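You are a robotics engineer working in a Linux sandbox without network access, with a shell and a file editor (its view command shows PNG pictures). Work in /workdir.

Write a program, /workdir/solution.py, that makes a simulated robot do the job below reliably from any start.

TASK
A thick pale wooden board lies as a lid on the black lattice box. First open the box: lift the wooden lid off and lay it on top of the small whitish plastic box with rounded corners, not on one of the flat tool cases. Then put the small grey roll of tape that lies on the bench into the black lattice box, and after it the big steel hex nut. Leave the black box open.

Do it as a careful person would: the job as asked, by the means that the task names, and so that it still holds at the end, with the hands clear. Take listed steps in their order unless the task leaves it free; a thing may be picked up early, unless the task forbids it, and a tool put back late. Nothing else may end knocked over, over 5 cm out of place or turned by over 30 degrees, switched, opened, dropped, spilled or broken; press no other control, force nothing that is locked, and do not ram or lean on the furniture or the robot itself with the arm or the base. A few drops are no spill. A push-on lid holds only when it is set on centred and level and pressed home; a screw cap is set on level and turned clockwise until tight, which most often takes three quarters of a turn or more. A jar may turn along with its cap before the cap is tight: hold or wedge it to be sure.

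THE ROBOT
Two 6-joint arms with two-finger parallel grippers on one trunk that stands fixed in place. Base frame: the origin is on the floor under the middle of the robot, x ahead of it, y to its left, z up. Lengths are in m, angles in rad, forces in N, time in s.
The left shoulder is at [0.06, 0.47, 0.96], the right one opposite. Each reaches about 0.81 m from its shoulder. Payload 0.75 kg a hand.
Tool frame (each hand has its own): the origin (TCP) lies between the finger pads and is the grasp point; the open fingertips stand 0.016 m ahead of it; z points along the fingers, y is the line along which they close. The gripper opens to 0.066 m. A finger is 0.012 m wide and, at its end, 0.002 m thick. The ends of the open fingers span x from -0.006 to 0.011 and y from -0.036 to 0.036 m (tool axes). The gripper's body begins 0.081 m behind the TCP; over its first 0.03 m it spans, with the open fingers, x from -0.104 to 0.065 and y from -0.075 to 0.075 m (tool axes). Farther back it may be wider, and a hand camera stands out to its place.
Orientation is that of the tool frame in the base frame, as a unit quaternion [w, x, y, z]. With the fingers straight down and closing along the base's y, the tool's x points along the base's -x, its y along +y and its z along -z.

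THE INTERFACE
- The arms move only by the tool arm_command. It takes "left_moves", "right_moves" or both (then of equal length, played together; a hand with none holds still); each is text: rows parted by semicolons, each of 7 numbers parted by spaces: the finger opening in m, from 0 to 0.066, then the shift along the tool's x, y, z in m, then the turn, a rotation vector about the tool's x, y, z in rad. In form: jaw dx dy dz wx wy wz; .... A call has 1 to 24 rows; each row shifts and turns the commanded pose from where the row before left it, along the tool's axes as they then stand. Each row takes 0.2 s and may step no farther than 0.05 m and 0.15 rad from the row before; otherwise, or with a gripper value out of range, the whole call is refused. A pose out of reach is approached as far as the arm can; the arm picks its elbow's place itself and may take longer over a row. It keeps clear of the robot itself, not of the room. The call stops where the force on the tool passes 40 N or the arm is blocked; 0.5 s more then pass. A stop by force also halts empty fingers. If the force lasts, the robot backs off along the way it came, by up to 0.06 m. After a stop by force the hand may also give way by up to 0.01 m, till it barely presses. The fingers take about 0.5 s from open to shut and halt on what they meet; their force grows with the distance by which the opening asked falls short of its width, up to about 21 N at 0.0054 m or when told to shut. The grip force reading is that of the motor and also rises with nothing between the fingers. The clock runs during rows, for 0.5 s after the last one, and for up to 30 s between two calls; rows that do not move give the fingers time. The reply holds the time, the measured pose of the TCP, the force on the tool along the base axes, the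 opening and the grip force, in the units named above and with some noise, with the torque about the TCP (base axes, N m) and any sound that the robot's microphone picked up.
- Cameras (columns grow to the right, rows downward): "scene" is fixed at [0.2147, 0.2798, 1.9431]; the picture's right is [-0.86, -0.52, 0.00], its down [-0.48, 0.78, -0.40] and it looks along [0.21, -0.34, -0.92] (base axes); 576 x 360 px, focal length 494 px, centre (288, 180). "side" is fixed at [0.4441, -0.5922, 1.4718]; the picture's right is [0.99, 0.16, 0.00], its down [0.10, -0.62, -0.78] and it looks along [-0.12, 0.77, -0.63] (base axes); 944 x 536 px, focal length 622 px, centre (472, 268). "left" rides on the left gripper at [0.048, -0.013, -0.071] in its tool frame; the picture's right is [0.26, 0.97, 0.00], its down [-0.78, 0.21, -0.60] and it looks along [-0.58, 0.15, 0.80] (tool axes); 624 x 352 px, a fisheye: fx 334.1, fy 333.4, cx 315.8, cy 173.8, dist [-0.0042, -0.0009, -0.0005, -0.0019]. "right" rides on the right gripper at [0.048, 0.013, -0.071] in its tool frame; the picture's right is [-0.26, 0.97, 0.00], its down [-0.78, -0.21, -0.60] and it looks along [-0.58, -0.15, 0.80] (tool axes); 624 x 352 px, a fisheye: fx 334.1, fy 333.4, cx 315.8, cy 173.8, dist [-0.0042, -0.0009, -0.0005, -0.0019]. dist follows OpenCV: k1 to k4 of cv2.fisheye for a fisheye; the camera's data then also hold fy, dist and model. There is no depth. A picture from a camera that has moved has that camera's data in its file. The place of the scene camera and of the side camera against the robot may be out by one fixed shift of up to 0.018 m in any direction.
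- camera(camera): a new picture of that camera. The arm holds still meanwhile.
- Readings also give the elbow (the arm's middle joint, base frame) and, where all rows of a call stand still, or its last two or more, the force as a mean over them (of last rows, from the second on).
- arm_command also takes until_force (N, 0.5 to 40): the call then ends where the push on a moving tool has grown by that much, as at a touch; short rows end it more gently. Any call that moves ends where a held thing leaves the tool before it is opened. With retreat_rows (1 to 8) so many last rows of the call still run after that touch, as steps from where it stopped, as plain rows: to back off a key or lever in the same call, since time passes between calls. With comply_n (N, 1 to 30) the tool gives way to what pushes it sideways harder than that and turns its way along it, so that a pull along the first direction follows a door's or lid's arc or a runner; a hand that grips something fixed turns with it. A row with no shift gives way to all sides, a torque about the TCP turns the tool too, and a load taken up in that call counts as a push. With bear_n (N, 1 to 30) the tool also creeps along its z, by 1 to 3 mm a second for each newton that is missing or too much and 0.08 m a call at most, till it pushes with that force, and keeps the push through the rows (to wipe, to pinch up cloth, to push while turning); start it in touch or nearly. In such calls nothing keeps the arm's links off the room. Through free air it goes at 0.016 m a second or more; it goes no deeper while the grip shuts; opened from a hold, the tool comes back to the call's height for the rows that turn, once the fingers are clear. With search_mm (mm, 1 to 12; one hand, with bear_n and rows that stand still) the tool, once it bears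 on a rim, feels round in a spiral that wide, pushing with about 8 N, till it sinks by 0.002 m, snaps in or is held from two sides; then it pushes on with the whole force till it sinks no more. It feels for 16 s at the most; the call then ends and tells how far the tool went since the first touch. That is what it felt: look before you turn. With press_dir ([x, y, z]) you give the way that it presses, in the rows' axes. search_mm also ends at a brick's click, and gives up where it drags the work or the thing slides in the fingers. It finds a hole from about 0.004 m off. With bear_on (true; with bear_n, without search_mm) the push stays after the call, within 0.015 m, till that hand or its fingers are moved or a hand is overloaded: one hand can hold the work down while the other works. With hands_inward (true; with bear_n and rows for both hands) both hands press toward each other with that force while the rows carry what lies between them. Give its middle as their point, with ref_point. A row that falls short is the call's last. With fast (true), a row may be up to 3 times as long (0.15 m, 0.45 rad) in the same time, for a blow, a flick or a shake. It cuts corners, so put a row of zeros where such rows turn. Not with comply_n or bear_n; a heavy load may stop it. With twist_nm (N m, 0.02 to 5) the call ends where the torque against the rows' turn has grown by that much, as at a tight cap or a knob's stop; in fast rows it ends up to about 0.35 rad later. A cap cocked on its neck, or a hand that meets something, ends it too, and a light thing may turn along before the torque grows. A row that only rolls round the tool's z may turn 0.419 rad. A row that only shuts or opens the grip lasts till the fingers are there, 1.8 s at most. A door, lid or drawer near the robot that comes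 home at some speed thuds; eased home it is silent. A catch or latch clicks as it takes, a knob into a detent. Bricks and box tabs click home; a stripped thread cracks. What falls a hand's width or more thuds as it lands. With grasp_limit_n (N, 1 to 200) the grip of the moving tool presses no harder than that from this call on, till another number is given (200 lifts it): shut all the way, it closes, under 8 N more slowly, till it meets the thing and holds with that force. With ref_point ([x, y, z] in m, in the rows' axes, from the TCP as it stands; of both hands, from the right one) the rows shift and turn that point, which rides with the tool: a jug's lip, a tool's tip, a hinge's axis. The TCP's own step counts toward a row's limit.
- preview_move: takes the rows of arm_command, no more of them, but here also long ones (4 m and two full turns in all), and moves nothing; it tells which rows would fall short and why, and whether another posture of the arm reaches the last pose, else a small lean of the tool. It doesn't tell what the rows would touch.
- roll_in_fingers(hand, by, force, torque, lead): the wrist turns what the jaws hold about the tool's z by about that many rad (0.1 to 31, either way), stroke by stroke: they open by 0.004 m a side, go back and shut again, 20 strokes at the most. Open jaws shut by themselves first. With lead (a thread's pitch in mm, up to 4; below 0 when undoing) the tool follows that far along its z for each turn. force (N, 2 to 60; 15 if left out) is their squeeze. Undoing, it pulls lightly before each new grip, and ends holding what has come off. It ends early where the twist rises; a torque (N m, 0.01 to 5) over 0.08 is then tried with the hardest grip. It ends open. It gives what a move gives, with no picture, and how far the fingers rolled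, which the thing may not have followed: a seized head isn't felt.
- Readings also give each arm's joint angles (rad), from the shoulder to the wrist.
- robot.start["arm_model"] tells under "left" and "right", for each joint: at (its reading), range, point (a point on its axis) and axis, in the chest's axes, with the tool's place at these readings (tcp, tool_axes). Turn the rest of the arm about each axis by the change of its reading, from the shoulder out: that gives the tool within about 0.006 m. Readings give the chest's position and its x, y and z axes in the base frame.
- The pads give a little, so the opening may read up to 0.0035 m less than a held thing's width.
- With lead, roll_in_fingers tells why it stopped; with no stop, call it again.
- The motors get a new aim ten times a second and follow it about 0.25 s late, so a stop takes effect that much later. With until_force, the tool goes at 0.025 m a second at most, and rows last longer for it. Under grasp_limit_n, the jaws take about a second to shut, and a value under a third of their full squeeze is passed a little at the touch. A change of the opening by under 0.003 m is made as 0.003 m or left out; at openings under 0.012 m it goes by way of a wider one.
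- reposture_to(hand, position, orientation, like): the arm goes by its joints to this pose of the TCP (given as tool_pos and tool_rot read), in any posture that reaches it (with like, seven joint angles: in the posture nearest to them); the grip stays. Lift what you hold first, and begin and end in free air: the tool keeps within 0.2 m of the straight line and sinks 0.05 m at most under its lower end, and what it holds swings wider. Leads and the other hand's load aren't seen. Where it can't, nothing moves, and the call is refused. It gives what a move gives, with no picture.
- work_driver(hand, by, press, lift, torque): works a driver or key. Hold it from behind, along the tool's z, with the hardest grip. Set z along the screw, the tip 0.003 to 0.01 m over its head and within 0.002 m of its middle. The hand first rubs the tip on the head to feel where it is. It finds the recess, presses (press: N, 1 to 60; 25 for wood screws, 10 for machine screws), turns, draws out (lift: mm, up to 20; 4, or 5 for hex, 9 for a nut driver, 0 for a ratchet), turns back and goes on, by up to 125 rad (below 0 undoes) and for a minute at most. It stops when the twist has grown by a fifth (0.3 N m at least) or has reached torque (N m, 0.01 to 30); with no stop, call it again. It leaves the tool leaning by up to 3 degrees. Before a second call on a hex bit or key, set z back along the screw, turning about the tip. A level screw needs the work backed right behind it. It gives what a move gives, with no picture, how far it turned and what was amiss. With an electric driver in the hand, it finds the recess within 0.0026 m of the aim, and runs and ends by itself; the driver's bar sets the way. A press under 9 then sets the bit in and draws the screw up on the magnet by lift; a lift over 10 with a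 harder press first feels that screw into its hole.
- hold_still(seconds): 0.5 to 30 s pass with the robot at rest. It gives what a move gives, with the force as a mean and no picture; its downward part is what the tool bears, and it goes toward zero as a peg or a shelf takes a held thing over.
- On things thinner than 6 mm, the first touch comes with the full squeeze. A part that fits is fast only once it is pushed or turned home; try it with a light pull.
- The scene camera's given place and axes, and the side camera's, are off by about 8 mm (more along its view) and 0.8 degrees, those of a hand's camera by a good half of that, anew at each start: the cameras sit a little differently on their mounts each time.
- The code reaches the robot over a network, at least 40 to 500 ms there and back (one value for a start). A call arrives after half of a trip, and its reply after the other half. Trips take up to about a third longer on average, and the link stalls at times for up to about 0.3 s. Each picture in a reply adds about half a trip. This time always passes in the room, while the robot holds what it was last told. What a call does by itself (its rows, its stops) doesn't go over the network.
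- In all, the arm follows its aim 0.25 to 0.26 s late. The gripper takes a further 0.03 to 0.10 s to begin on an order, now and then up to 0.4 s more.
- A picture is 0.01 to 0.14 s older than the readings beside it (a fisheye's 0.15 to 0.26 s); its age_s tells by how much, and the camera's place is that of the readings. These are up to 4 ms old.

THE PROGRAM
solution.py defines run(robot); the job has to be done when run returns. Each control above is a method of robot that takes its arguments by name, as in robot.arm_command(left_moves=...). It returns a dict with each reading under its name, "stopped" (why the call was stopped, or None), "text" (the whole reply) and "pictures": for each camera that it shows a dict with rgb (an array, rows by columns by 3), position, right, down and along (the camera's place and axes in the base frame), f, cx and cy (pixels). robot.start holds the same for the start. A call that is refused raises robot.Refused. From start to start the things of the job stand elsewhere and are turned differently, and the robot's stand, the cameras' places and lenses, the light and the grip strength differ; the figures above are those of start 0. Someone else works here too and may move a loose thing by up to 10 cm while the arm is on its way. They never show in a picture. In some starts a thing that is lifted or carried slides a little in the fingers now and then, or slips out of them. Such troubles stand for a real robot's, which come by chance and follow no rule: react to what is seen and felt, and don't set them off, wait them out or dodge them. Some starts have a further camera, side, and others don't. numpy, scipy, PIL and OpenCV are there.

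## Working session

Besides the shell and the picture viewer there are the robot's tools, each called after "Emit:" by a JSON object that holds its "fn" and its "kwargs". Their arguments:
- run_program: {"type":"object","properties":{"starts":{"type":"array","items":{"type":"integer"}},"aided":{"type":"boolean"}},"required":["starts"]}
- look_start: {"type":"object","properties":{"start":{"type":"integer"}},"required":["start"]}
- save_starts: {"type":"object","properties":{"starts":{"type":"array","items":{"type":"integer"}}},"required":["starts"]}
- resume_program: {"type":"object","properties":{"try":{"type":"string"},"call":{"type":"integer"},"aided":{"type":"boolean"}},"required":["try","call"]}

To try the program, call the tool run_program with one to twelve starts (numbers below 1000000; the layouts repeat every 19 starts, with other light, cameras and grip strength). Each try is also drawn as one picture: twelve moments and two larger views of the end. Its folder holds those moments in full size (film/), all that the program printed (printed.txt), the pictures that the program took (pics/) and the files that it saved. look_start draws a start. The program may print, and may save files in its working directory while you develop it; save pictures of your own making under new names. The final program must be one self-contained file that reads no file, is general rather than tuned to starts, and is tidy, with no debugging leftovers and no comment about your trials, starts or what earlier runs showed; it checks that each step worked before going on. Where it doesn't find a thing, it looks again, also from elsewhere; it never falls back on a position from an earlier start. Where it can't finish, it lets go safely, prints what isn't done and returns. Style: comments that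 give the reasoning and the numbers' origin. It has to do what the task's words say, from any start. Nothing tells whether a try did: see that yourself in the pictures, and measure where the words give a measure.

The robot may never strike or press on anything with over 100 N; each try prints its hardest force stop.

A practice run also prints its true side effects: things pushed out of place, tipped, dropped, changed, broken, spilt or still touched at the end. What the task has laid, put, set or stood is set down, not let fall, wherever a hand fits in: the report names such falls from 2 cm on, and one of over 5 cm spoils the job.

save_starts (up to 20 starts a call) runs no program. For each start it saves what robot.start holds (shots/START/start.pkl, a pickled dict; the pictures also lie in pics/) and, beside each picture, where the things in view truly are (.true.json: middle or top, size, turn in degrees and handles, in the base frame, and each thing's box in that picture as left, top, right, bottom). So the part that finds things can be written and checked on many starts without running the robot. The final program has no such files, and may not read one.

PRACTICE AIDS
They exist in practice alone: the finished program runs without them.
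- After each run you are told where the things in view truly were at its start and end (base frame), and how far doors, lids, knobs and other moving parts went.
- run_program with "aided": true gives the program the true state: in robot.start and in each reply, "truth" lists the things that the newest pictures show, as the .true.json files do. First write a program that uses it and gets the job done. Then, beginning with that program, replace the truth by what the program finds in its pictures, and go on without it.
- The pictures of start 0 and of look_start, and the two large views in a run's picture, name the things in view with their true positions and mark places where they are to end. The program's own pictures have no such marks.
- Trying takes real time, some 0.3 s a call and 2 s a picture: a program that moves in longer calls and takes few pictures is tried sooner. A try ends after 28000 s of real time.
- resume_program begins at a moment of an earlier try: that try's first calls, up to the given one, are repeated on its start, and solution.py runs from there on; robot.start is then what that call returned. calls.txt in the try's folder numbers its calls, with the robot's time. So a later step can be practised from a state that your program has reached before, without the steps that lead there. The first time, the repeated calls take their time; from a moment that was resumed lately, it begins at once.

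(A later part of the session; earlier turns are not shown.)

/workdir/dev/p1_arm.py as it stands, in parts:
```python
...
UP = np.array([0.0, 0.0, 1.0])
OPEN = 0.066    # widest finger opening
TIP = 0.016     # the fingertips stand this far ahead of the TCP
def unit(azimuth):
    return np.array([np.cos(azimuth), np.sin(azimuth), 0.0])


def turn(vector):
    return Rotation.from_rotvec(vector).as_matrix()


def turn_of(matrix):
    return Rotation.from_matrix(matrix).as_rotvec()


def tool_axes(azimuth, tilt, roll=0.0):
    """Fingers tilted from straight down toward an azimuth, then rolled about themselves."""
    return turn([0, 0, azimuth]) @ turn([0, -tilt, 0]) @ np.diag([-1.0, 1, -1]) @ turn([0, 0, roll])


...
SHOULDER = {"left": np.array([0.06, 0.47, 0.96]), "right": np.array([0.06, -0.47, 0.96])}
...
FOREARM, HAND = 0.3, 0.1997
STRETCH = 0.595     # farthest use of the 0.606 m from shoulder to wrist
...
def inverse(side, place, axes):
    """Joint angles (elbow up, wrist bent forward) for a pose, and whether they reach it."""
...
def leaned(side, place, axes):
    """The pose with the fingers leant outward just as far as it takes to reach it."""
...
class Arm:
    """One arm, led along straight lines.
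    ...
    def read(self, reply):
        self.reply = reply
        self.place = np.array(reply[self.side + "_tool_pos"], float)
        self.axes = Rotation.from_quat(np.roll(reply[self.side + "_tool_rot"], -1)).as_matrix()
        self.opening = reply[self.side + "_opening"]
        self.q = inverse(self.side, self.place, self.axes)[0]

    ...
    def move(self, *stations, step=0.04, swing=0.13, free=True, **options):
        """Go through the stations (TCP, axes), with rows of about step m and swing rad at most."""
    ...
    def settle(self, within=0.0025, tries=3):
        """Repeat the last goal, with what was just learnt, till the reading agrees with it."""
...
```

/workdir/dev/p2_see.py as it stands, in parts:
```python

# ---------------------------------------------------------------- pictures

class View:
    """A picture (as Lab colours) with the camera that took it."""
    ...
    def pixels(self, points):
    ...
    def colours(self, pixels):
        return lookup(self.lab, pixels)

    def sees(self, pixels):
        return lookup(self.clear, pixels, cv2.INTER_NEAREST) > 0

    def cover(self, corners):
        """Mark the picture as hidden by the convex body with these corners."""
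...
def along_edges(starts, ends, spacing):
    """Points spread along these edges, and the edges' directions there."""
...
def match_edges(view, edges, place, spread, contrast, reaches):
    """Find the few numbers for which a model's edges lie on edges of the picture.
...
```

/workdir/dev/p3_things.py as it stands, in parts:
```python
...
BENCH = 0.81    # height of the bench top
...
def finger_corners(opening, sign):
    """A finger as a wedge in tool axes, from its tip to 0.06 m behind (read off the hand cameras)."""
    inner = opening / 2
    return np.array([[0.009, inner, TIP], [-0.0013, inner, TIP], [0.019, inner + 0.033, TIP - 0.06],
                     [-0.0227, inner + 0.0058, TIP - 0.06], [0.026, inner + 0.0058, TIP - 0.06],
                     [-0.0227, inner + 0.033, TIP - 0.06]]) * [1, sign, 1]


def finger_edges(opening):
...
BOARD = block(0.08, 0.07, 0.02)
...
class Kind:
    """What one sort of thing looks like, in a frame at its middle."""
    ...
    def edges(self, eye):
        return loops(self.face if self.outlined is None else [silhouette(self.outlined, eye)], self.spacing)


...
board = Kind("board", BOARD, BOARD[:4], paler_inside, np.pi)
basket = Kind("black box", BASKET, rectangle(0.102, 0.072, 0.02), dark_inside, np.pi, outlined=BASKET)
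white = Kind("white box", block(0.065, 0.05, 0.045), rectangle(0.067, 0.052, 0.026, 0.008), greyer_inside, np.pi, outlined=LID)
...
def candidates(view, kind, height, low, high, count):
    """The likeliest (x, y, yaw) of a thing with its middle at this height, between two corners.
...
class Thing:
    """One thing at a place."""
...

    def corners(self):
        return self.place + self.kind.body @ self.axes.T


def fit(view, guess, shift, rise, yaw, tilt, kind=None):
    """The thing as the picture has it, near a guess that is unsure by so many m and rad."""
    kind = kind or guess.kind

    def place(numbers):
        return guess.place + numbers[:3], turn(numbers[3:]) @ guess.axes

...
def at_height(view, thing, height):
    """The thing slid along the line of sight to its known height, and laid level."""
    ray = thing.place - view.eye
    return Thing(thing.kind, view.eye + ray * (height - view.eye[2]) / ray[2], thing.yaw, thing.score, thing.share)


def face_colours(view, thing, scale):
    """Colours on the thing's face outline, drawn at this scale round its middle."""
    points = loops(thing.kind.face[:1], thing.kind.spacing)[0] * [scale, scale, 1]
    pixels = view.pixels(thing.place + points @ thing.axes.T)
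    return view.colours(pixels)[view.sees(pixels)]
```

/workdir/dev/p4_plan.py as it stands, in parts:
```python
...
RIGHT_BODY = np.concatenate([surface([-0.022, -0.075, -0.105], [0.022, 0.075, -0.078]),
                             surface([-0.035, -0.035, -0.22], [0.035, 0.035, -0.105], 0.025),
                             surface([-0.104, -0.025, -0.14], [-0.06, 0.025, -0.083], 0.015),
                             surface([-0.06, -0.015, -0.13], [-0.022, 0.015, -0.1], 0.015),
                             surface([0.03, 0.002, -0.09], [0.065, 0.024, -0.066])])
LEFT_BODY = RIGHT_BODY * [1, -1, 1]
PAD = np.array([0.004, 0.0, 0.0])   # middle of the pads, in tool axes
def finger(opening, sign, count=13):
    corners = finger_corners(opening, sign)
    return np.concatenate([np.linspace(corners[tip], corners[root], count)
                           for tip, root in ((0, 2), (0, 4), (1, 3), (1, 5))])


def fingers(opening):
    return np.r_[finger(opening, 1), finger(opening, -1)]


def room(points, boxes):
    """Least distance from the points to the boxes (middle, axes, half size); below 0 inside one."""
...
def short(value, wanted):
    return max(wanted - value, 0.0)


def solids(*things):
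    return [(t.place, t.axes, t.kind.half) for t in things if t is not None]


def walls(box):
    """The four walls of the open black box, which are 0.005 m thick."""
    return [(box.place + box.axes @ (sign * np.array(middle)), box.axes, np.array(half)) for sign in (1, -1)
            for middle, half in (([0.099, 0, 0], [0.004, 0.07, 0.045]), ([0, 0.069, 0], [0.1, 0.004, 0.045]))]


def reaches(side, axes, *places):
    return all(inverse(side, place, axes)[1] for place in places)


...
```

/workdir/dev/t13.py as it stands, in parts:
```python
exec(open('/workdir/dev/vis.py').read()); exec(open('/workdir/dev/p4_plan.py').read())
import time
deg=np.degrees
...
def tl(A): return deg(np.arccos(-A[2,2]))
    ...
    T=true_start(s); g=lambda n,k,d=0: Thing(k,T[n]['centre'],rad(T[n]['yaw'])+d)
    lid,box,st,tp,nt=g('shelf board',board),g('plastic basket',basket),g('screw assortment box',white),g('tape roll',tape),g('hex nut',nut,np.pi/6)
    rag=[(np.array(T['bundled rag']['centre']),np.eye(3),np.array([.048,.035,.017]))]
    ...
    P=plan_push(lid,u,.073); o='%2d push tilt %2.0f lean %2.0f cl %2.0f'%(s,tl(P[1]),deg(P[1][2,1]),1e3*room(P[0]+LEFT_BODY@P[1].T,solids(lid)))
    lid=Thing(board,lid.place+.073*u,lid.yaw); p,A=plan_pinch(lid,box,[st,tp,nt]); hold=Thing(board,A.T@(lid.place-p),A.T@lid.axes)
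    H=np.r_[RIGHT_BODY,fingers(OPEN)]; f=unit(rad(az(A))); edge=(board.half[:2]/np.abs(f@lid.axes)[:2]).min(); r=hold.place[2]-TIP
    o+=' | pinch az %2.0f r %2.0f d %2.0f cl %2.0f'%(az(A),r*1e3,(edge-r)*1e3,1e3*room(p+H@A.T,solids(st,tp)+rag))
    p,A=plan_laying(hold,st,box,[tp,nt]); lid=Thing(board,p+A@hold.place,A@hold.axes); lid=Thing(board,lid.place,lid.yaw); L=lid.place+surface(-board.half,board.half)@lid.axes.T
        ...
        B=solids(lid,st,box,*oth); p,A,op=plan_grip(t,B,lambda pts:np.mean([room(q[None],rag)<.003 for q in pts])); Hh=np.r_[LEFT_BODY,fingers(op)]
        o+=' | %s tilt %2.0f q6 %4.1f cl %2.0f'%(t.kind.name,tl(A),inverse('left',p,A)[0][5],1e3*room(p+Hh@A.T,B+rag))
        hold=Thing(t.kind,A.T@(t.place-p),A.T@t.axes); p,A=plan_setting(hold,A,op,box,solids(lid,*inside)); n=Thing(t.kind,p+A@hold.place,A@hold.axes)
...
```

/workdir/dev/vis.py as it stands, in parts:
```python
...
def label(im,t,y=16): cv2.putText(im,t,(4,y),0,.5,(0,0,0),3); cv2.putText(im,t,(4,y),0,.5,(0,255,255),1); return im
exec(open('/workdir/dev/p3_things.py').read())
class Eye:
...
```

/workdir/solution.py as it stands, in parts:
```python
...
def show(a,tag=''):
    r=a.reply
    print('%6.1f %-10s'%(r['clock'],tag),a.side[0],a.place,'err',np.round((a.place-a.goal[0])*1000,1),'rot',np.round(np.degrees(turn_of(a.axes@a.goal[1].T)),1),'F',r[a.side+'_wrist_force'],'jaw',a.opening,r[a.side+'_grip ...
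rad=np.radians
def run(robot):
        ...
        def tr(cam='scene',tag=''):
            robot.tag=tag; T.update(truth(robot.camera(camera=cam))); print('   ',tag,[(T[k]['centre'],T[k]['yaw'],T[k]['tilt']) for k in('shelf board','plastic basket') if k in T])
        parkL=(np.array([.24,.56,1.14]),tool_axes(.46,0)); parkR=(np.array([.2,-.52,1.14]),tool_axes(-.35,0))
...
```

```bash
cd /workdir/dev; python - <<'EOF'
s=open('p4_plan.py').read()
i=s.index('def reaches(')
s=s[:i]+'''def beyond(side, axes, *places):
    """0 if the arm reaches all these places, else a cost that grows with the miss."""
    cost = 0.0
    for place in places:
        q, reached = inverse(side, place, axes)
        if not reached:
            cost += 1 + short(STRETCH, np.linalg.norm(place - HAND * axes[:, 2] - SHOULDER[side]))
    return cost


def search(rate, low, high, count=500):
    """The plan that costs least, of those that rate(numbers) gives for numbers between low and high.

    Many random tries are followed by closer ones round the best. None if all are out of reach.
    """
    random = np.random.default_rng(0)
    tries, ranked = random.uniform(low, high, (count, len(low))), []
    for width in (0.1, 0.05, 0.03, 0.015, 0.007, 0):
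        ranked = sorted(ranked + [(*rate(*numbers), numbers) for numbers in tries], key=lambda r: r[0])[:12]
        tries = np.repeat([r[2] for r in ranked], count // 36, 0)
        tries = np.clip(tries + width * np.subtract(high, low) * random.standard_normal(tries.shape), low, high)
    return ranked[0][1] if ranked[0][0] < 1 else None


# ---------------------------------------------------------------- plans (costs are in m, or worth so many)

def plan_push(lid, along, travel):
    """Pose at which both open fingers of the left hand touch the lid's rear edge, to push it along.

    Two contacts side by side keep the lid square. A steep finger hooks best, so the hand leans
    no more than the reach asks for, and is turned so that both fingers still touch at once.
    """
    outward = along * np.sign(along @ (lid.place - SHOULDER["left"]))
    across = np.cross(UP, along)
    pair = [finger(OPEN, sign, 61) for sign in (1, -1)]

    def rate(tilt, lean, aside, dip):
        axes = turn(lean * along) @ tool_axes(np.arctan2(outward[1], outward[0]), tilt)
        top = dip + np.mean([(points @ axes[2]).min() for points in pair])
        for _ in range(3):
            under = [points[points @ axes[2] <= top] @ axes.T for points in pair]
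            touches = [points[np.argmax(points @ along)] for points in under]
            line = touches[0] - touches[1]
            axes = turn(UP * np.arctan(line @ along / (line @ across))) @ axes
        place = lid.place - board.half[1] * along + aside * across - np.mean(touches, 0)
        place[2] = lid.place[2] + board.half[2] - top
        return (beyond("left", axes, place - 0.011 * along, place + travel * along)
                + 0.05 * tilt + 0.04 * abs(lean) + 20 * aside**2 + 0.8 * (0.022 - dip)
                + short(room(place + LEFT_BODY @ axes.T, solids(lid)), 0.01)), (place, axes)

    return search(rate, [0.15, -0.2, -0.012, 0.015], [0.75, 0.2, 0.012, 0.022], 200)


def pinch_axes(azimuth, droop):
    """Fingers above and below the lid. They droop a little, so that the rail clears the clutter."""
    return tool_axes(azimuth, np.pi / 2 - droop, -np.pi / 2)


def plan_pinch(lid, box, others):
    """Pose of the right hand round the lid's overhang, and the level step that leads in to it.

    The fingers point at the lid's middle. Its weight prises them apart by the ratio of that lever
    to the length of pad on the lid (0.032 m at most), so they go in as far as the box lets them.
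    """
    tips = fingers(OPEN)
    hand = np.r_[RIGHT_BODY, tips]

    def rate(azimuth, droop, lever, slant):
        axes, ahead = pinch_axes(azimuth, droop), unit(azimuth)
        place = lid.place - (lever + TIP) * ahead - axes @ PAD
        depth = (board.half[:2] / np.maximum(np.abs(ahead @ lid.axes)[:2], 1e-6)).min() - lever
        # The way in begins where the fingers are clear of the lid's outline.
        inward = unit(azimuth + slant)
        start = np.abs(place + tips[::13] @ axes.T - lid.place - np.arange(0, 0.1, 0.002)[:, None, None] * inward @ lid.axes)
        outside = (np.abs((place + tips @ axes.T - lid.place - np.arange(0, 0.1, 0.002)[:, None, None] * inward) @ lid.axes)
                   - board.half)[..., :2].max(2).min(1) > 0.018
        step = (0.002 * np.argmax(outside) if outside.any() else 0.2) * inward
        swept = np.concatenate([place - u * step + hand @ axes.T for u in (0, 0.5, 1)])
        stretch = np.linalg.norm(place - HAND * axes[:, 2] - SHOULDER["right"])
        return (beyond("right", axes, place, place - step, place + 0.1 * UP)
                + 0.01 * lever / np.clip(depth, 0.001, 0.032) + 0.3 * short(depth, 0.036)
                + 3 * short(room(swept, solids(box)), 0.009) + short(room(swept, solids(*others)), 0.014)
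                + 3 * short(room(place + RIGHT_BODY @ axes.T, solids(lid)), 0.01)
                + 0.1 * short(0.56, stretch) + 0.002 * abs(azimuth) + 0.03 * droop + 0.005 * abs(slant)), (place, axes, step)

    return search(rate, [-0.5, 0.1, 0.041, -0.8], [1.2, 0.2, 0.08, 0.8], 400)


def plan_laying(hold, stand, box, smalls):
    """Pose of the right hand that lays the lid (hold: its pose in tool axes) on the white box.

    The lower finger has to stay beside the white box, which may keep the lid a little off its
    middle; the lid's own middle must stay well within the flat of the top, 0.104 by 0.074 m.
    Tall cartons fill the right end of the bench and may stand as near as 0.095 m to the white box.
    The lid is also kept away from the black box and the small things, to leave the hand room there.
    """
    cartons = [(np.array([0.57, min(stand.place[1] - 0.093, -0.265) - 0.2, 0.91]), np.eye(3), np.array([0.3, 0.2, 0.1]))]
    columns = [(place, axes, half + 0.2 * UP) for place, axes, half in solids(box, *smalls)]
    outline = along_edges(BOARD[:4], np.roll(BOARD[:4], -1, 0), 0.008)[0] @ hold.axes.T + hold.place
    tips = fingers(OPEN)

    def rate(azimuth, x, y):
        axes = pinch_axes(azimuth, 0.1)
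        place = stand.place + stand.axes @ [x, y, white.half[2] + board.half[2]] - axes @ hold.place
        lid, body = place + outline @ axes.T, place + RIGHT_BODY @ axes.T
        return (beyond("right", axes, place, place - 0.06 * unit(azimuth), place + 0.1 * UP)
                + np.hypot(x, y) + 3 * short(min(0.052 - abs(x), 0.037 - abs(y)), 0.021)
                + 3 * short(room(place + tips @ axes.T, solids(stand)), 0.002)
                + 3 * short(room(np.r_[lid, body], cartons), 0.005)
                + 3 * short(room(body, solids(box, *smalls)), 0.008) + 3 * short(room(lid, columns[:1]), 0.014)
                + sum(weight * short(room(lid, [column]), 0.035)
                      for column, weight in zip(columns, (0.2, 0.3, 1.2)))), (place, axes)

    return search(rate, [-0.8, -0.035, -0.025], [0.8, 0.035, 0.025])


def plan_grip(thing, boxes, cluttered):
    """Pose of the left hand on the tape (by its wall) or the nut (across two flats), and the opening.

    The choice is for room round the hand on its way in, an upright hand, and bare bench under
    the fingers; cluttered(points) tells what share of some places is not bare.
    """
    # The tape's wall is 0.01 m thick at a radius of 0.025 m; the nut is 0.026 m across.
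    opening, radius, depth, most = (0.032, 0.025, 0.005, 0.55) if thing.kind is tape else (0.044, 0, 0.004, 0.8)
    hand = np.r_[LEFT_BODY, fingers(opening)]
    swept = np.concatenate([hand - back * UP for back in (0, 0.03, 0.06, 0.1)])

    def rate(azimuth, side, tilt, lean):
        closing = unit(azimuth)
        spot = thing.place + np.sign(side) * radius * closing
        axes = turn(tilt * closing) @ np.c_[np.cross(closing, -UP), closing, -UP] @ turn([lean, 0, 0])
        # The tips end this far beyond the thing's middle; slanting ones have a lower corner.
        ahead = (depth - 0.004 * abs(np.sin(tilt)) - 0.012 * abs(lean)) / np.cos(tilt)
        place = spot - axes @ (PAD + (TIP - ahead) * UP)
        # Pads that meet the nut's flats a little askew turn it square as they shut.
        askew = (thing.kind is nut) * abs((azimuth - thing.yaw) % (np.pi / 3) - np.pi / 6)
        clear = min(room(place + swept @ axes.T, boxes), (place + LEFT_BODY @ axes.T)[:, 2].min() - BENCH - 0.012)
        return (beyond("left", axes, place + 0.01 * UP) + 3 * short(clear, 0.007) + 0.7 * short(clear, 0.02)
                + 0.012 * abs(tilt) + 0.05 * abs(lean) + 0.02 * askew + 0.1 * short(0.25, askew)
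                + 0.008 * short(1.6, abs(inverse("left", place, axes)[0][5]))
                + 0.012 * cluttered(spot + np.outer([-1.1, -0.8, -0.5, 0.5, 0.8, 1.1], opening * closing))
                ), (place, axes, opening)

    return search(rate, [-np.pi, -1, -most, -0.27], [np.pi, 1, most, 0.27], 900)


def plan_setting(hold, gripped, opening, box, boxes):
    """Pose of the left hand that stands what it holds on the floor of the black box.

    The hand keeps the slant that it gripped with where there is room, so that the thing lands flat.
    """
    hand = np.r_[LEFT_BODY, fingers(opening), hold.corners()]
    floor = box.place[2] - basket.half[2] + 0.004

    def rate(x, y, spin, tip_x, tip_y):
        axes = turn([tip_x, tip_y, 0]) @ turn(spin * UP) @ gripped
        place = box.place + box.axes @ [x, y, 0] - axes @ hold.place
        place[2] = floor - (hold.corners() @ axes[2]).min()
        clear = room(place + hand @ axes.T, walls(box) + boxes)
        # The tape goes toward one end, which leaves the other for the nut.
        return (beyond("left", axes, place + 0.01 * UP) + 3 * short(clear, 0.008) + short(clear, 0.016)
                + (0.03 if hold.kind is tape else 0.015) * np.hypot(tip_x, tip_y)
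                + 0.003 * abs(inverse("left", place, axes)[0][5]) - (hold.kind is tape) * 0.15 * abs(x)), (place, axes)

    return search(rate, [-0.055, -0.025, -np.pi, -0.6, -0.6], [0.055, 0.025, np.pi, 0.6, 0.6], 900)
'''
s=s.replace("        start = np.abs(place + tips[::13] @ axes.T - lid.place - np.arange(0, 0.1, 0.002)[:, None, None] * inward @ lid.axes)\n","")
open('p4_plan.py','w').write(s)
s=open('t13.py').read()
s=s.replace('.073','.078').replace("p,A=plan_pinch(","p,A,stp=plan_pinch(").replace("o+=' | pinch az %2.0f r","o+=' | pinch dr %2.0f in %3.0f/%2.0f'%(90-tl(A),deg(np.arctan2(stp[1],stp[0])),np.linalg.norm(stp)*1e3); o+=' az %2.0f r").replace("1e3*room(p+H@A.T,solids(st,tp)+rag))","1e3*min(room(p-u*stp+H@A.T,solids(st,tp)+rag) for u in(0,.5,1)))")
s=s.replace("o+=' | %s tilt %2.0f q6","o+=' | ln %2.0f'%deg(A[2,1]); o+=' %s tilt %2.0f q6")
open('t13.py','w').write(s)
EOF
python t13.py
```

```text
 0 push tilt 24 lean -7 cl 33 | pinch dr  6 in  26/64 az 26 r 41 d 37 cl 42 | lay az  12 off  24  -9 fin  2 cart  13  30 bask 177 rag 72 | ln  0 tape tilt  0 q6  1.0 cl 28 set  36 ask  2 cl 16 | ln 10 nut tilt 35 q6 -1.2 cl  7 set -26 ask 34 cl 10 6.5s
 1 push tilt 15 lean -0 cl 42 | pinch dr  6 in  24/62 az 24 r 41 d 36 cl 23 | lay az   4 off  23  -3 fin  2 cart   9  44 bask 167 rag 65 | ln -0 tape tilt  0 q6  0.8 cl 20 set  36 ask  1 cl 17 | ln -0 nut tilt  0 q6 -0.5 cl 32 set -27 ask  3 cl 10 6.8s
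 2 push tilt 13 lean -2 cl 45 | pinch dr  6 in  26/64 az 26 r 41 d 37 cl 42 | lay az -42 off   3  11 fin  2 cart   9 124 bask 181 rag  9 | ln -0 tape tilt  0 q6  0.2 cl 15 set  45 ask  0 cl 16 | ln -0 nut tilt  0 q6  0.3 cl 27 set -22 ask  1 cl 10 6.6s
 3 push tilt  9 lean -0 cl 73 | pinch dr 11 in  21/60 az 46 r 55 d 41 cl 10 | lay az   6 off  -0  -0 fin  3 cart  17  40 bask  72 rag 52 | ln  0 tape tilt  0 q6 -0.1 cl  4 set  48 ask  1 cl 16 | ln  0 nut tilt  7 q6 -1.5 cl 20 set -32 ask  2 cl  9 6.6s
 4 push tilt 24 lean -7 cl 33 | pinch dr  6 in  26/64 az 26 r 41 d 37 cl 42 | lay az   6 off   2  -8 fin  2 cart 170 186 bask  14 rag  9 | ln  0 tape tilt  0 q6  0.6 cl 28 set  30 ask  1 cl 16 | ln -0 nut tilt  0 q6  0.9 cl 28 set -30 ask  3 cl  8 6.7s
 5 push tilt 18 lean -1 cl 39 | pinch dr  6 in  27/64 az 27 r 41 d 38 cl 41 | lay az  21 off  -3   8 fin  2 cart 179 138 bask  27 rag  9 | ln  0 tape tilt 15 q6  1.7 cl 20 set -48 ask  3 cl 16 | ln  0 nut tilt  0 q6  1.2 cl 33 set  29 ask  1 cl 10 7.0s
 6 push tilt  9 lean  1 cl 74 | pinch dr 11 in  34/62 az 33 r 61 d 33 cl  9 | lay az   6 off   0  -0 fin 14 cart  53  79 bask  36 rag 39 | ln  0 tape tilt  0 q6  0.8 cl 29 set -49 ask  1 cl 16 | ln -0 nut tilt  0 q6 -0.5 cl 46 set  32 ask 10 cl  8 8.1s
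 7 push tilt 18 lean -1 cl 39 | pinch dr  6 in  27/64 az 27 r 41 d 38 cl 41 | lay az  -6 off  -1  -8 fin  2 cart  20  82 bask 147 rag 36 | ln  0 tape tilt  0 q6  0.5 cl 26 set  49 ask  0 cl 17 | ln  0 nut tilt  9 q6 -1.6 cl 20 set  -8 ask  9 cl 10 8.2s
 8 push tilt  9 lean  3 cl 73 | pinch dr 10 in  42/88 az 41 r 40 d 54 cl 15 | lay az -44 off  -1  12 fin  2 cart  35 143 bask 100 rag  5 | ln  0 tape tilt  0 q6 -1.0 cl 20 set  45 ask  2 cl 16 | ln -0 nut tilt  0 q6  0.1 cl 27 set -35 ask 14 cl  7 8.1s
 9 push tilt 18 lean -1 cl 39 | pinch dr  6 in  27/64 az 27 r 41 d 38 cl 41 | lay az  13 off  -8  12 fin  2 cart 175 171 bask  13 rag  9 | ln  0 tape tilt 19 q6  1.6 cl 20 set -48 ask  6 cl 16 | ln -0 nut tilt  0 q6  0.1 cl 33 set  19 ask  1 cl 10 8.3s
10 push tilt 14 lean  6 cl 68 | pinch dr 11 in   2/60 az 32 r 55 d 42 cl 14 | lay az  11 off -11   5 fin  2 cart   7  23 bask  97 rag 66 | ln -0 tape tilt  0 q6  1.0 cl 28 set  49 ask  8 cl 14 | ln  0 nut tilt  0 q6  0.7 cl 67 set -29 ask 17 cl  7 8.4s
11 push tilt 18 lean -1 cl 39 | pinch dr  6 in  27/64 az 27 r 41 d 38 cl 41 | lay az   7 off   3  -8 fin  2 cart 155 179 bask  24 rag  9 | ln -0 tape tilt 19 q6  1.6 cl 21 set -42 ask  3 cl 16 | ln  0 nut tilt  0 q6  0.7 cl 29 set  17 ask  1 cl 10 8.3s
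12 push tilt  9 lean  0 cl 51 | pinch dr  6 in  26/64 az 26 r 41 d 37 cl 43 | lay az  -2 off   1  -8 fin  2 cart 131 183 bask  39 rag  9 | ln  0 tape tilt 14 q6  1.5 cl 20 set  47 ask  5 cl 16 | ln  0 nut tilt  8 q6 -0.9 cl 20 set -12 ask  3 cl 10 8.7s
13 push tilt 18 lean -1 cl 39 | pinch dr  6 in  27/64 az 27 r 41 d 38 cl 41 | lay az   3 off   0  -8 fin  2 cart  75 109 bask 101 rag 13 | ln  0 tape tilt  0 q6  0.5 cl 21 set  44 ask  0 cl 16 | ln -0 nut tilt  0 q6  1.3 cl 12 set -23 ask  1 cl 10 8.5s
14 push tilt  9 lean  0 cl 51 | pinch dr  6 in  26/64 az 26 r 41 d 37 cl 43 | lay az  -0 off   0   8 fin  2 cart  24  74 bask 151 rag 53 | ln  0 tape tilt  0 q6  1.1 cl 24 set  44 ask  1 cl 16 | ln -0 nut tilt  0 q6 -0.2 cl 36 set -23 ask  1 cl 10 8.4s
15 push tilt 39 lean -7 cl 11 | pinch dr  6 in  26/64 az 26 r 41 d 37 cl 42 | lay az -32 off  23  -3 fin  2 cart   7 124 bask 169 rag  9 | ln -0 tape tilt  0 q6  0.9 cl 28 set -49 ask  0 cl 17 | ln  0 nut tilt  4 q6  1.4 cl 21 set  45 ask 23 cl 11 8.5s
16 push tilt  9 lean  0 cl 51 | pinch dr  6 in  26/64 az 26 r 41 d 37 cl 43 | lay az  35 off -30 -16 fin  2 cart 108  31 bask  92 rag 47 | ln  0 tape tilt  7 q6  0.9 cl 20 set  43 ask  1 cl 17 | ln  5 nut tilt 46 q6 -1.8 cl -0 set -24 ask 49 cl  9 8.5s
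17 push tilt  9 lean  0 cl 51 | pinch dr  6 in  26/64 az 26 r 41 d 37 cl 43 | lay az -19 off -23  12 fin  2 cart   8 103 bask 160 rag 22 | ln  0 tape tilt  0 q6  0.8 cl 28 set  44 ask  0 cl 16 | ln  0 nut tilt  0 q6  1.4 cl 37 set -16 ask  0 cl 10 8.6s
18 push tilt 13 lean -2 cl 45 | pinch dr  6 in  26/64 az 26 r 41 d 37 cl 42 | lay az  -7 off  -1   8 fin  2 cart  64 130 bask 103 rag  9 | ln  0 tape tilt  0 q6  0.5 cl 22 set  45 ask  1 cl 16 | ln  0 nut tilt  0 q6  1.6 cl 39 set -26 ask  3 cl 10 8.5s
```

```bash
cd /workdir/dev; python - <<'EOF'
s=open('p3_things.py').read()
def rep(a,b):
    global s
    assert s.count(a)==1,a
    s=s.replace(a,b)
rep('''basket = Kind(''','''board_side = Kind("board", BOARD, BOARD[:4], yellower_inside, np.pi, outlined=BOARD)     # as seen from beside it
basket = Kind(''')
rep('''    def corners(self):
        return self.place + self.kind.body @ self.axes.T
''','''    def corners(self):
        return self.place + self.kind.body @ self.axes.T

    def local(self, point):
        return (point - self.place) @ self.axes

    def moved(self, shift, rotation=np.eye(3)):
        """The thing turned about the origin of its frame, then shifted."""
        return Thing(self.kind, shift + rotation @ self.place, rotation @ self.axes, self.score, self.share)
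''')
s+='''

def locate(view, kind, height, low, high, expected=None):
    """Things of a kind with their middle at about this height, between two corners; the likeliest first.

    The score joins that of the flat search with that of the fit, where hidden edges count as weak.
    """
    guesses = [Thing(kind, [x, y, height], yaw, score) for x, y, yaw, score in candidates(view, kind, height, low, high, 5)]
    found = []
    for guess in guesses + ([Thing(kind, expected.place, expected.yaw, 0.6)] if expected else []):
        thing = fit(view, guess, 0.005, 0.008, 0.3 if kind is nut else 0.07, 0.01)
        thing.score = (guess.score + thing.score * thing.share + 0.25 * (1 - thing.share)) / 2
        found.append(thing)
    return sorted(found, key=lambda thing: -thing.score)
'''
open('p3_things.py','w').write(s)
EOF
cat > p5_job.py <<'EOF'


# ---------------------------------------------------------------- the job

# Poses (TCP, axes) out of the scene camera's way, and poses from which a hand overlooks the bench.
PARK = {"left": (np.array([0.24, 0.56, 1.14]), tool_axes(0.46, 0)),
        "right": (np.array([0.2, -0.52, 1.14]), tool_axes(-0.35, 0))}
LOOKOUT = {"left": (np.array([0.24, 0.2, 1.12]), tool_axes(-0.75, 0)),
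           "right": (np.array([0.24, -0.25, 1.14]), tool_axes(0.7, 0))}
AREA = (0.2, -0.38), (0.72, 0.38)       # the part of the bench that the hands can work on
HEIGHT = {board: BENCH + 0.11, basket: BENCH + 0.045, white: BENCH + 0.045, tape: BENCH + 0.0175, nut: BENCH + 0.0065}
SURE = {board: 0.6, basket: 0.5, white: 0.55, tape: 0.5, nut: 0.45}    # least score of a true find
WIDTH = {board: (0.034, 0.046), tape: (0.004, 0.016), nut: (0.02, 0.033)}     # openings of a good grip
# The lid is slid this far along the box: 0.048 m of it then overhang, and its middle is 0.022 m inside.
SLIDE = 0.078
TRAVEL = 1.01   # height of the TCP from which fingers and load clear the lid, whose top is at 0.94


class Trouble(Exception):
    """A step that could not be done."""


class Hand(Arm):
    """An arm with the camera on its gripper."""

    def __init__(self, robot, side):
        super().__init__(robot, side)
        self.camera_error, self.camera_score = np.zeros(3), 0.0

    def look(self):
        """A picture with the fingers marked in it. Wide open, they show how the camera sits on its mount."""
        view = View(self.robot.camera(camera=self.side)["pictures"][self.side])
        if self.opening > OPEN - 0.002:
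            error, score, _ = match_edges(view, lambda eye: finger_edges(self.opening),
                                          lambda shift: (self.place + self.axes @ shift, self.axes),
                                          [0.004] * 3, dark_inside, (32, 8))
            if score > self.camera_score:
                self.camera_error, self.camera_score = error, score
        view.eye = view.eye - self.axes @ self.camera_error
        for sign in (1, -1):
            view.cover(self.place + finger_corners(self.opening, sign) @ self.axes.T)
        return view

    def to(self, place, axes, step=0.02):
        """Come to rest at a pose in free air; False if the arm was stopped."""
        return self.move((place, axes), step=step) and self.settle()

    def holds(self, kind):
        return self.jaw == 0 and WIDTH[kind][0] < self.opening < WIDTH[kind][1]

    def in_hand(self, thing):
        return thing.moved(-self.place).moved(np.zeros(3), self.axes.T)

    def hide_in(self, view):
        for part in (RIGHT_BODY if self.side == "right" else LEFT_BODY, fingers(self.opening)):
            view.cover(self.place + part @ self.axes.T)

    def rise(self, height=1.06, step=0.03):
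        if self.goal[0][2] < height:
            self.move(leaned(self.side, np.r_[self.goal[0][:2], height], self.goal[1]), step=step)

    def park(self):
        for _ in range(3):
            if np.linalg.norm(self.place - PARK[self.side][0]) < 0.04:
                break
            self.rise(1.1)
            self.jaw = OPEN
            # A hand that points sideways is turned down at the lookout, clear of the tall cartons.
            sideways = self.axes[2, 2] > -0.5
            self.move(*[LOOKOUT[self.side]] * int(sideways), PARK[self.side])


class Job:
    def __init__(self, robot):
        self.robot = robot
        self.left, self.right = Hand(robot, "left"), Hand(robot, "right")
        self.scene_error = np.zeros(3)      # how far off the scene camera places things, as a hand sees them
        self.push_error = 0.0               # how much farther than planned the last push took the lid
        self.known = {}                     # where each thing was last seen
        self.refuted = []                   # finds that a hand came to and did not see
        self.stowed = []

    # ------------------------------------------------------------ finding things

    def scene(self):
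        view = View(self.robot.camera(camera="scene")["pictures"]["scene"])
        view.eye = view.eye - self.scene_error
        return view

    def overview(self):
        self.left.park()
        self.right.park()
        return self.scene()

    def spot(self, view, kind, hiding=(), expected=None):
        """The thing if this picture shows it, outside the known things that may hide a part of it."""
        clear = view.clear.copy()
        for other in hiding:
            if other in self.known:
                view.cover(self.known[other].corners())
        found = [at_height(view, thing, HEIGHT[kind]) for thing in locate(view, kind, HEIGHT[kind], *AREA, expected)]
        view.clear = clear
        for thing in found:
            thing.score -= 0.1 * sum(other.kind is kind and np.linalg.norm(other.place - thing.place) < 0.02
                                     for other in self.refuted)
        best = max(found, key=lambda thing: thing.score)
        if best.score < SURE[kind]:
            return None
        self.known[kind] = best
        return best

    def find(self, view, kind, hiding=(), expected=None):
        """The thing from this picture, or else from the hands' lookouts and a new overview."""
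        thing = self.spot(view, kind, hiding, expected)
        for hand in (self.right, self.left):
            if thing is None:
                hand.move(LOOKOUT[hand.side])
                thing = self.spot(hand.look(), kind, hiding, expected)
                hand.park()
        thing = thing or self.spot(self.overview(), kind, hiding, expected)
        if thing is None:
            raise Trouble("the %s is not to be seen" % kind.name)
        return thing

    # ------------------------------------------------------------ the lid

    def open_box(self):
        for _ in range(8):
            view = self.overview()
            lid = self.find(view, board)
            if white in self.known and np.all(np.abs(self.known[white].local(lid.place))[:2] < [0.05, 0.036]):
                return
            # The lid hides most of the box, and lies across it.
            box = self.find(view, basket, [board], self.known.get(basket)
                            or Thing(basket, lid.place - 0.065 * UP, lid.yaw + np.pi / 2))
            if np.any(np.abs(box.local(lid.place))[:2] > basket.half[:2]):
                raise Trouble("the lid lies neither on the black box nor on the white one")
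            # It is slid toward the end that the right hand comes from.
            along = box.axes[:, 0] * -np.sign(box.axes[:, 0] @ unit(0.6))
            if (lid.place - box.place) @ along < SLIDE - 0.006:
                self.slide_lid(lid, box, along)
            else:
                for kind in (tape, nut):
                    self.spot(view, kind, [board, basket])
                self.carry_lid(lid, box, self.find(view, white, [board, basket]))
        raise Trouble("the lid did not come to lie on the white box")

    def slide_lid(self, lid, box, along):
        """The lid is too wide to grip from above, so it is slid out till a finger fits under its end."""
        hand = self.left
        outward = lid.place - SHOULDER["left"]
        azimuth = np.arctan2(outward[1], outward[0])
        if not hand.move(leaned("left", lid.place + 0.15 * UP - 0.1 * unit(azimuth), tool_axes(azimuth, 0.09))):
            return
        seen = fit(hand.look(), lid, 0.014, 0.006, 0.04, 0.03)
        if seen.score < 0.55:
            return
        way = (box.place + SLIDE * along - lid.place) * [1, 1, 0]
        self.shift_scene((seen.place - lid.place) * [1, 1, 0])
        square = seen.axes[:, 1] * [1, 1, 0] * np.sign(seen.axes[:, 1] @ along)
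        plan = plan_push(seen, square / np.linalg.norm(square), way @ along)
        if plan is None:
            raise Trouble("the lid's rear edge is out of reach")
        touch, axes = plan
        start = touch - 0.011 * along
        if hand.move((start - 0.06 * axes[:, 2], axes), step=0.03) and hand.to(start, axes, 0.015):
            hand.move((touch + way, axes), step=0.008, free=False)
            start = hand.goal[0] - 0.012 * along
            hand.move((start, axes), step=0.008)
        hand.move((start - 0.06 * axes[:, 2], axes), step=0.02)

    def shift_scene(self, shift):
        self.scene_error = self.scene_error - shift
        self.known = {kind: thing.moved(shift) for kind, thing in self.known.items()}

    def carry_lid(self, lid, box, stand):
        hand = self.right
        smalls = [self.known.get(tape), self.known.get(nut)]
        plan = plan_pinch(lid, box, [stand, *smalls])
        if plan is None:
            raise Trouble("the lid's overhang is out of reach")
        hand.move(LOOKOUT["right"])
        fit(hand.look(), stand, 0.012, 0.006, 0.05, 0.02)
        error = self.pinch_lid(lid, *plan)
        if error is None:
            return
        unloaded = hand.sag.copy()
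        place, axes = hand.goal
        azimuth = np.arctan2(axes[1, 2], axes[0, 2])
        hand.move((place + 0.09 * UP, pinch_axes(azimuth, 0)), step=0.012)
        hand.settle(0.008)
        load = hand.sag - unloaded
        for _ in range(4):
            if not hand.holds(board):
                return
            carried = Thing(board, hand.place + hand.axes @ self.hold.place, hand.axes @ self.hold.axes)
            seen = fit(hand.look(), carried, 0.004, 0.004, 0.04, 0.04, board_side)
            view = self.scene()
            hand.hide_in(view)
            view.cover(carried.moved(-error).corners())
            stand = self.spot(view, white, [basket], stand) or stand
            plan = plan_laying(self.hold, stand, box, smalls)
            if plan is None:
                raise Trouble("the white box is out of reach")
            place, axes = plan
            azimuth = np.arctan2(axes[1, 2], axes[0, 2])
            goal = place + axes @ self.hold.place
            error = error * UP
            if not (hand.move((place + error + 0.09 * UP, pinch_axes(azimuth, 0)), step=0.025, swing=0.08)
                    and hand.to(place + error + 0.04 * UP, axes, 0.012)):
                continue
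            view = self.scene()
            hand.hide_in(view)
            carried = Thing(board, hand.place + hand.axes @ self.hold.place - error, hand.axes @ self.hold.axes)
            seen = at_height(view, fit(view, carried, 0.008, 0.006, 0.05, 0.02), carried.place[2])
            error = error + carried.place - seen.place
            view = hand.look()
            view.cover(carried.moved(error * UP).corners())
            fit(view, stand.moved(error), 0.008, 0.008, 0.04, 0.03)
            hand.to(place + error + 0.025 * UP, axes, 0.01)
            hand.sag = hand.sag - load
            hand.move((place + error - 0.002 * UP, axes), step=0.006, free=False)
            hand.grip(0.05)
            hand.grip(OPEN)
            hand.look()
            hand.move((place + error - 0.06 * unit(azimuth), axes), step=0.008, free=False)
            return

    def pinch_lid(self, lid, place, axes, step):
        """Grip the lid's overhang. Returns how far off the hand reads the lid's place, or None.

        A hand that points sideways hangs up to a centimetre under its reading, which is all the
        room that the open fingers have, so its camera leads it in.
        """
        hand = self.right
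        grip = lid.local(place), lid.axes.T @ axes
        if not hand.move((place - step + 0.13 * UP, axes)):
            return None
        seen = lid
        for offset, unsure in ((0.015 * UP - step, 0.01), (-step, 0.005), (0 * step, 0.004)):
            if not hand.to(place + offset, axes, 0.02 if unsure > 0.005 else 0.01):
                break
            seen = fit(hand.look(), seen, unsure, unsure, 4 * unsure, 4 * unsure, board_side)
            if seen.score < 0.5:
                break
            place, axes = seen.place + seen.axes @ grip[0], seen.axes @ grip[1]
        else:
            if np.linalg.norm(place - hand.place) > 0.005:
                hand.to(place, axes, 0.008)
            hand.grip(0)
            if hand.holds(board):
                self.hold = Thing(board, grip[1].T @ -grip[0], grip[1].T)
                # The fingers' squeeze lays the lid flat between them.
                flat = Rotation.align_vectors([[0, -1, 0]], [self.hold.axes[:, 2]])[0].as_matrix()
                self.hold = self.hold.moved(np.zeros(3), flat)
                self.hold.place[1] = 0
                return place - (lid.place + lid.axes @ grip[0])
            hand.grip(OPEN)
        hand.move((place - step, axes), step=0.01, free=False)
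        return None

    # ------------------------------------------------------------ the tape and the nut

    def stow(self, kind):
        for _ in range(5):
            view = self.overview()
            box = self.find(view, basket, [board], self.known[basket])
            if kind is tape:
                self.spot(view, nut, [board, basket])
            thing = self.find(view, kind, [board, basket, white])
            grip = self.pick(view, thing)
            if grip and self.set_in(box, *grip):
                return
        raise Trouble("the %s did not come to lie in the black box" % kind.name)

    def pick(self, overview, thing):
        """Grip and lift the thing; gives its pose in the hand, the hand's axes and opening, or None."""
        hand, kind = self.left, thing.kind
        others = [other for other in self.known.values() if other.kind is not kind]

        def cluttered(points):
            # The bench's wood is yellow-red; rags, tools and paper are greyer.
            return np.mean(overview.colours(overview.pixels(points))[:, 2] < 0.6 * wood)

        wood = np.percentile(face_colours(overview, thing, 2.0)[:, 2], 75)
        plan = plan_grip(thing, solids(*others), cluttered)
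        if plan is None:
            raise Trouble("the %s is out of reach" % kind.name)
        place, axes, opening = plan
        high = place - 0.1 * axes[:, 2]
        if not hand.move(leaned("left", np.r_[high[:2], TRAVEL + 0.02], axes)):
            return None
        error = np.zeros(3)
        for back, within in ((0.1, 0.03), (0.04, 0.012)):
            if not hand.to(*leaned("left", place + error - back * axes[:, 2], axes)):
                return None
            middle = thing.place + error
            seen = locate(hand.look(), kind, middle[2], middle[:2] - within, middle[:2] + within)[0]
            if seen.score < SURE[kind]:
                self.refuted.append(thing)
                hand.move(leaned("left", high + error, axes), step=0.02)
                return None
            error = seen.place - thing.place
            if back == 0.1 and kind is nut:
                thing = Thing(kind, thing.place, seen.yaw)
                place, axes, opening = plan_grip(thing, solids(*others), cluttered) or plan
            hand.jaw = opening
        if hand.to(place + error, axes, 0.01):
            hand.look()
            hand.grip(0)
        hold = thing.moved(-place).moved(np.zeros(3), axes.T)
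        if not hand.holds(kind):
            hand.grip(opening)
        hand.move(leaned("left", place + error - 0.1 * axes[:, 2], axes), step=0.015)
        return (hold, axes, opening) if hand.holds(kind) else None

    def set_in(self, box, hold, gripped, opening):
        """Stand the held thing in the black box; True if it is then seen there."""
        hand, kind = self.left, hold.kind
        plan = plan_setting(hold, gripped, opening, box, solids(self.known[board], *self.stowed))
        if plan is None:
            raise Trouble("the black box is out of reach")
        place, axes = plan
        hand.rise(TRAVEL, 0.02)
        if not (hand.holds(kind) and hand.move(leaned("left", np.r_[place[:2], TRAVEL], axes), step=0.025)
                and hand.to(*leaned("left", place + 0.11 * UP, axes))):
            return False
        view = hand.look()
        view.cover(hold.moved(hand.place, hand.axes).corners())
        seen = fit(view, box, 0.008, 0.005, 0.04, 0.02)
        error = np.zeros(3)
        if not (hand.to(*leaned("left", place + error + 0.03 * UP, axes), 0.015)
                and hand.move((place + error + 0.002 * UP, axes), step=0.008)):
            return False
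        hand.settle(0.005, 1)
        hand.grip(opening)
        hand.move(leaned("left", place + error + 0.06 * UP, axes), step=0.015)
        middle = place + error + axes @ hold.place
        seen = locate(hand.look(), kind, HEIGHT[kind] + 0.004, middle[:2] - 0.03, middle[:2] + 0.03)[0]
        self.stowed.append(Thing(kind, middle - error, 0))
        self.known.pop(kind)
        return True


def run(robot):
    job = Job(robot)
    try:
        job.open_box()
        job.stow(tape)
        job.stow(nut)
        job.overview()
        print("Done: the lid lies on the white box, the tape and the nut in the black box.")
    except Trouble as trouble:
        print("Not done:", trouble)
        job.overview()
EOF
cat > dbg2.py <<'EOF'

import pickle,sys
np.set_printoptions(precision=4,suppress=True,linewidth=220)
class Rec:
    def __init__(s,robot):
        s.r=robot; s.start=robot.start; s.Refused=robot.Refused; s.log=[('start',{},robot.start)]; s.fits=[]; s.T={}
    def __getattr__(s,n):
        def f(**kw):
            r=getattr(s.r,n)(**kw); s.log.append((n,dict(kw,tag=_who()),r))
            for t in r.get('truth') or []: s.T[t['name']]=t
            if n=='camera':
                r['pictures'][kw['camera']]['index']=len(s.log)-1
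                print('  [%d] %s %s'%(len(s.log)-1,kw['camera'],_who()),*['%s %s/%.0f/%d'%(k,np.round(np.array(s.T[v]['centre'])*1000).astype(int),s.T[v]['yaw'],s.T[v]['tilt']) for k,v in _N.items() if v in s.T and s.T[v]!=_last.get(v) and (v not in _last or any(s.T[v][q]!=_last[v][q] for q in('centre','yaw','tilt')))]); _last.update(s.T)
            elif r.get('sound') or r.get('sounds'): print('  SOUND',r.get('sound') or r.get('sounds'))
            return r
        return f
_N={'board':'shelf board','black box':'plastic basket','white box':'screw assortment box','tape':'tape roll','nut':'hex nut'}; _last={}
def _who():
    f=sys._getframe(1)
    while f:
        if isinstance(f.f_locals.get('self'),Job) and f.f_code.co_name not in('scene','overview','spot'): return f.f_code.co_name
        f=f.f_back
    return ''
def _tell(view,t,what,kind=None):
    tr=_R.T.get(_N[t.kind.name]); e=''
    if tr: e='true err %s yaw %.0f'%(np.round((t.place-tr['centre'])*1000).astype(int),np.degrees((t.yaw-np.radians(tr['yaw'])-(t.kind is nut)*np.pi/6+t.kind.period/2)%(t.kind.period or 1e-9)-t.kind.period/2))
    print('      %s %s %s yaw %.0f tilt %.0f score %.2f share %.2f'%(what,t.kind.name,np.round(t.place*1000).astype(int),np.degrees(t.yaw),np.degrees(np.arccos(min(t.axes[2,2],1))),t.score,t.share),e)
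    k=kind or t.kind; pts=t.place+k.edges((view.eye-t.place)@t.axes)[0]@t.axes.T; px=view.pixels(pts)
    _R.fits.append((view.picture.get('index'),t.kind.name,t.score,px,view.sees(px),view.eye,np.packbits(view.clear),t.place,t.axes))
_fit,_locate,_move,_grip,_run=fit,locate,Arm.move,Arm.grip,run
def fit(view,guess,*a):
    t=_fit(view,guess,*a)
    if sys._getframe(1).f_code.co_name!='locate': _tell(view,t,'fit %s'%np.round((t.place-guess.place)*1000).astype(int),a[4] if len(a)>4 else None)
    return t
def locate(view,*a,**k):
    r=_locate(view,*a,**k); o=[t for t in r if np.linalg.norm(t.place[:2]-r[0].place[:2])>.02][:1]
    _tell(view,r[0],'locate(next %.2f)'%(o[0].score if o else 0)); return r
def _m(a,*st,**k):
    ok=_move(a,*st,**k); r=a.reply
    print('%6.1f %-9s'%(r['clock'],_who()[:9]),a.side[0],np.round(a.place*1000).astype(int),'err',np.round((a.place-a.goal[0])*1000).astype(int),'rot %.1f'%np.degrees(np.linalg.norm(turn_of(a.axes@a.goal[1].T))),'F',np.round(r[a.side+'_wrist_force']).astype(int),'jaw',a.opening); return ok
def _g(a,jaw,**k):
    ok=_grip(a,jaw,**k); print('%6.1f grip'%a.reply['clock'],jaw,np.round(a.place*1000).astype(int),'opening',a.opening,'force',a.reply[a.side+'_grip_force']); return ok
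Arm.move,Arm.grip=_m,_g
def run(robot):
    global _R
    _R=Rec(robot)
    try: _run(_R)
    finally: pickle.dump((_R.log,_R.fits),open('log.pkl','wb'))
EOF
cat > mk.sh <<'EOF'
#!/bin/sh
cd /workdir/dev; cat p1_arm.py p2_see.py p3_things.py p4_plan.py p5_job.py > final.py
if [ "$1" = final ]; then cp final.py ../solution.py; else cat final.py dbg2.py > ../solution.py; fi
python -m py_compile ../solution.py && wc -l final.py
EOF
chmod +x mk.sh; ./mk.sh
cat > ov.py <<'EOF'
# overlays: python ov.py run [indices or camera/tag filters]
import pickle,sys,cv2,numpy as np,glob
L,F=pickle.load(open(glob.glob('/workdir/runs/%s*/log.pkl'%sys.argv[1])[0],'rb')); ims=[]; sel=sys.argv[2:]
for i,(n,kw,r) in enumerate(L):
    if n!='camera' or (sel and not(str(i) in sel or kw['camera'] in sel or kw['tag'] in sel or kw['camera']+':'+kw['tag'] in sel)): continue
    im=r['pictures'][kw['camera']]['rgb'][...,::-1].copy(); txt='%d %s'%(i,kw['tag'])
    for f in F:
        if f[0]!=i: continue
        txt+=' %.2f'%f[2]
        for p,s in zip(f[3],f[4]): cv2.circle(im,tuple(np.clip(np.round(p*16),-1e6,1e6).astype(int)),10,(0,255,0) if s else (255,0,255),-1,cv2.LINE_AA,4)
    cv2.putText(im,txt,(4,16),0,.5,(0,0,0),3); cv2.putText(im,txt,(4,16),0,.5,(0,255,255),1); ims.append(cv2.copyMakeBorder(im,0,360-im.shape[0],0,624-im.shape[1],0))
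c=min(3,len(ims)); ims+=[ims[0]*0]*(-len(ims)%c)
cv2.imwrite('/workdir/dev/m1.png',np.vstack([np.hstack(ims[k:k+c]) for k in range(0,len(ims),c)]))
EOF
```

```text
1061 final.py
```

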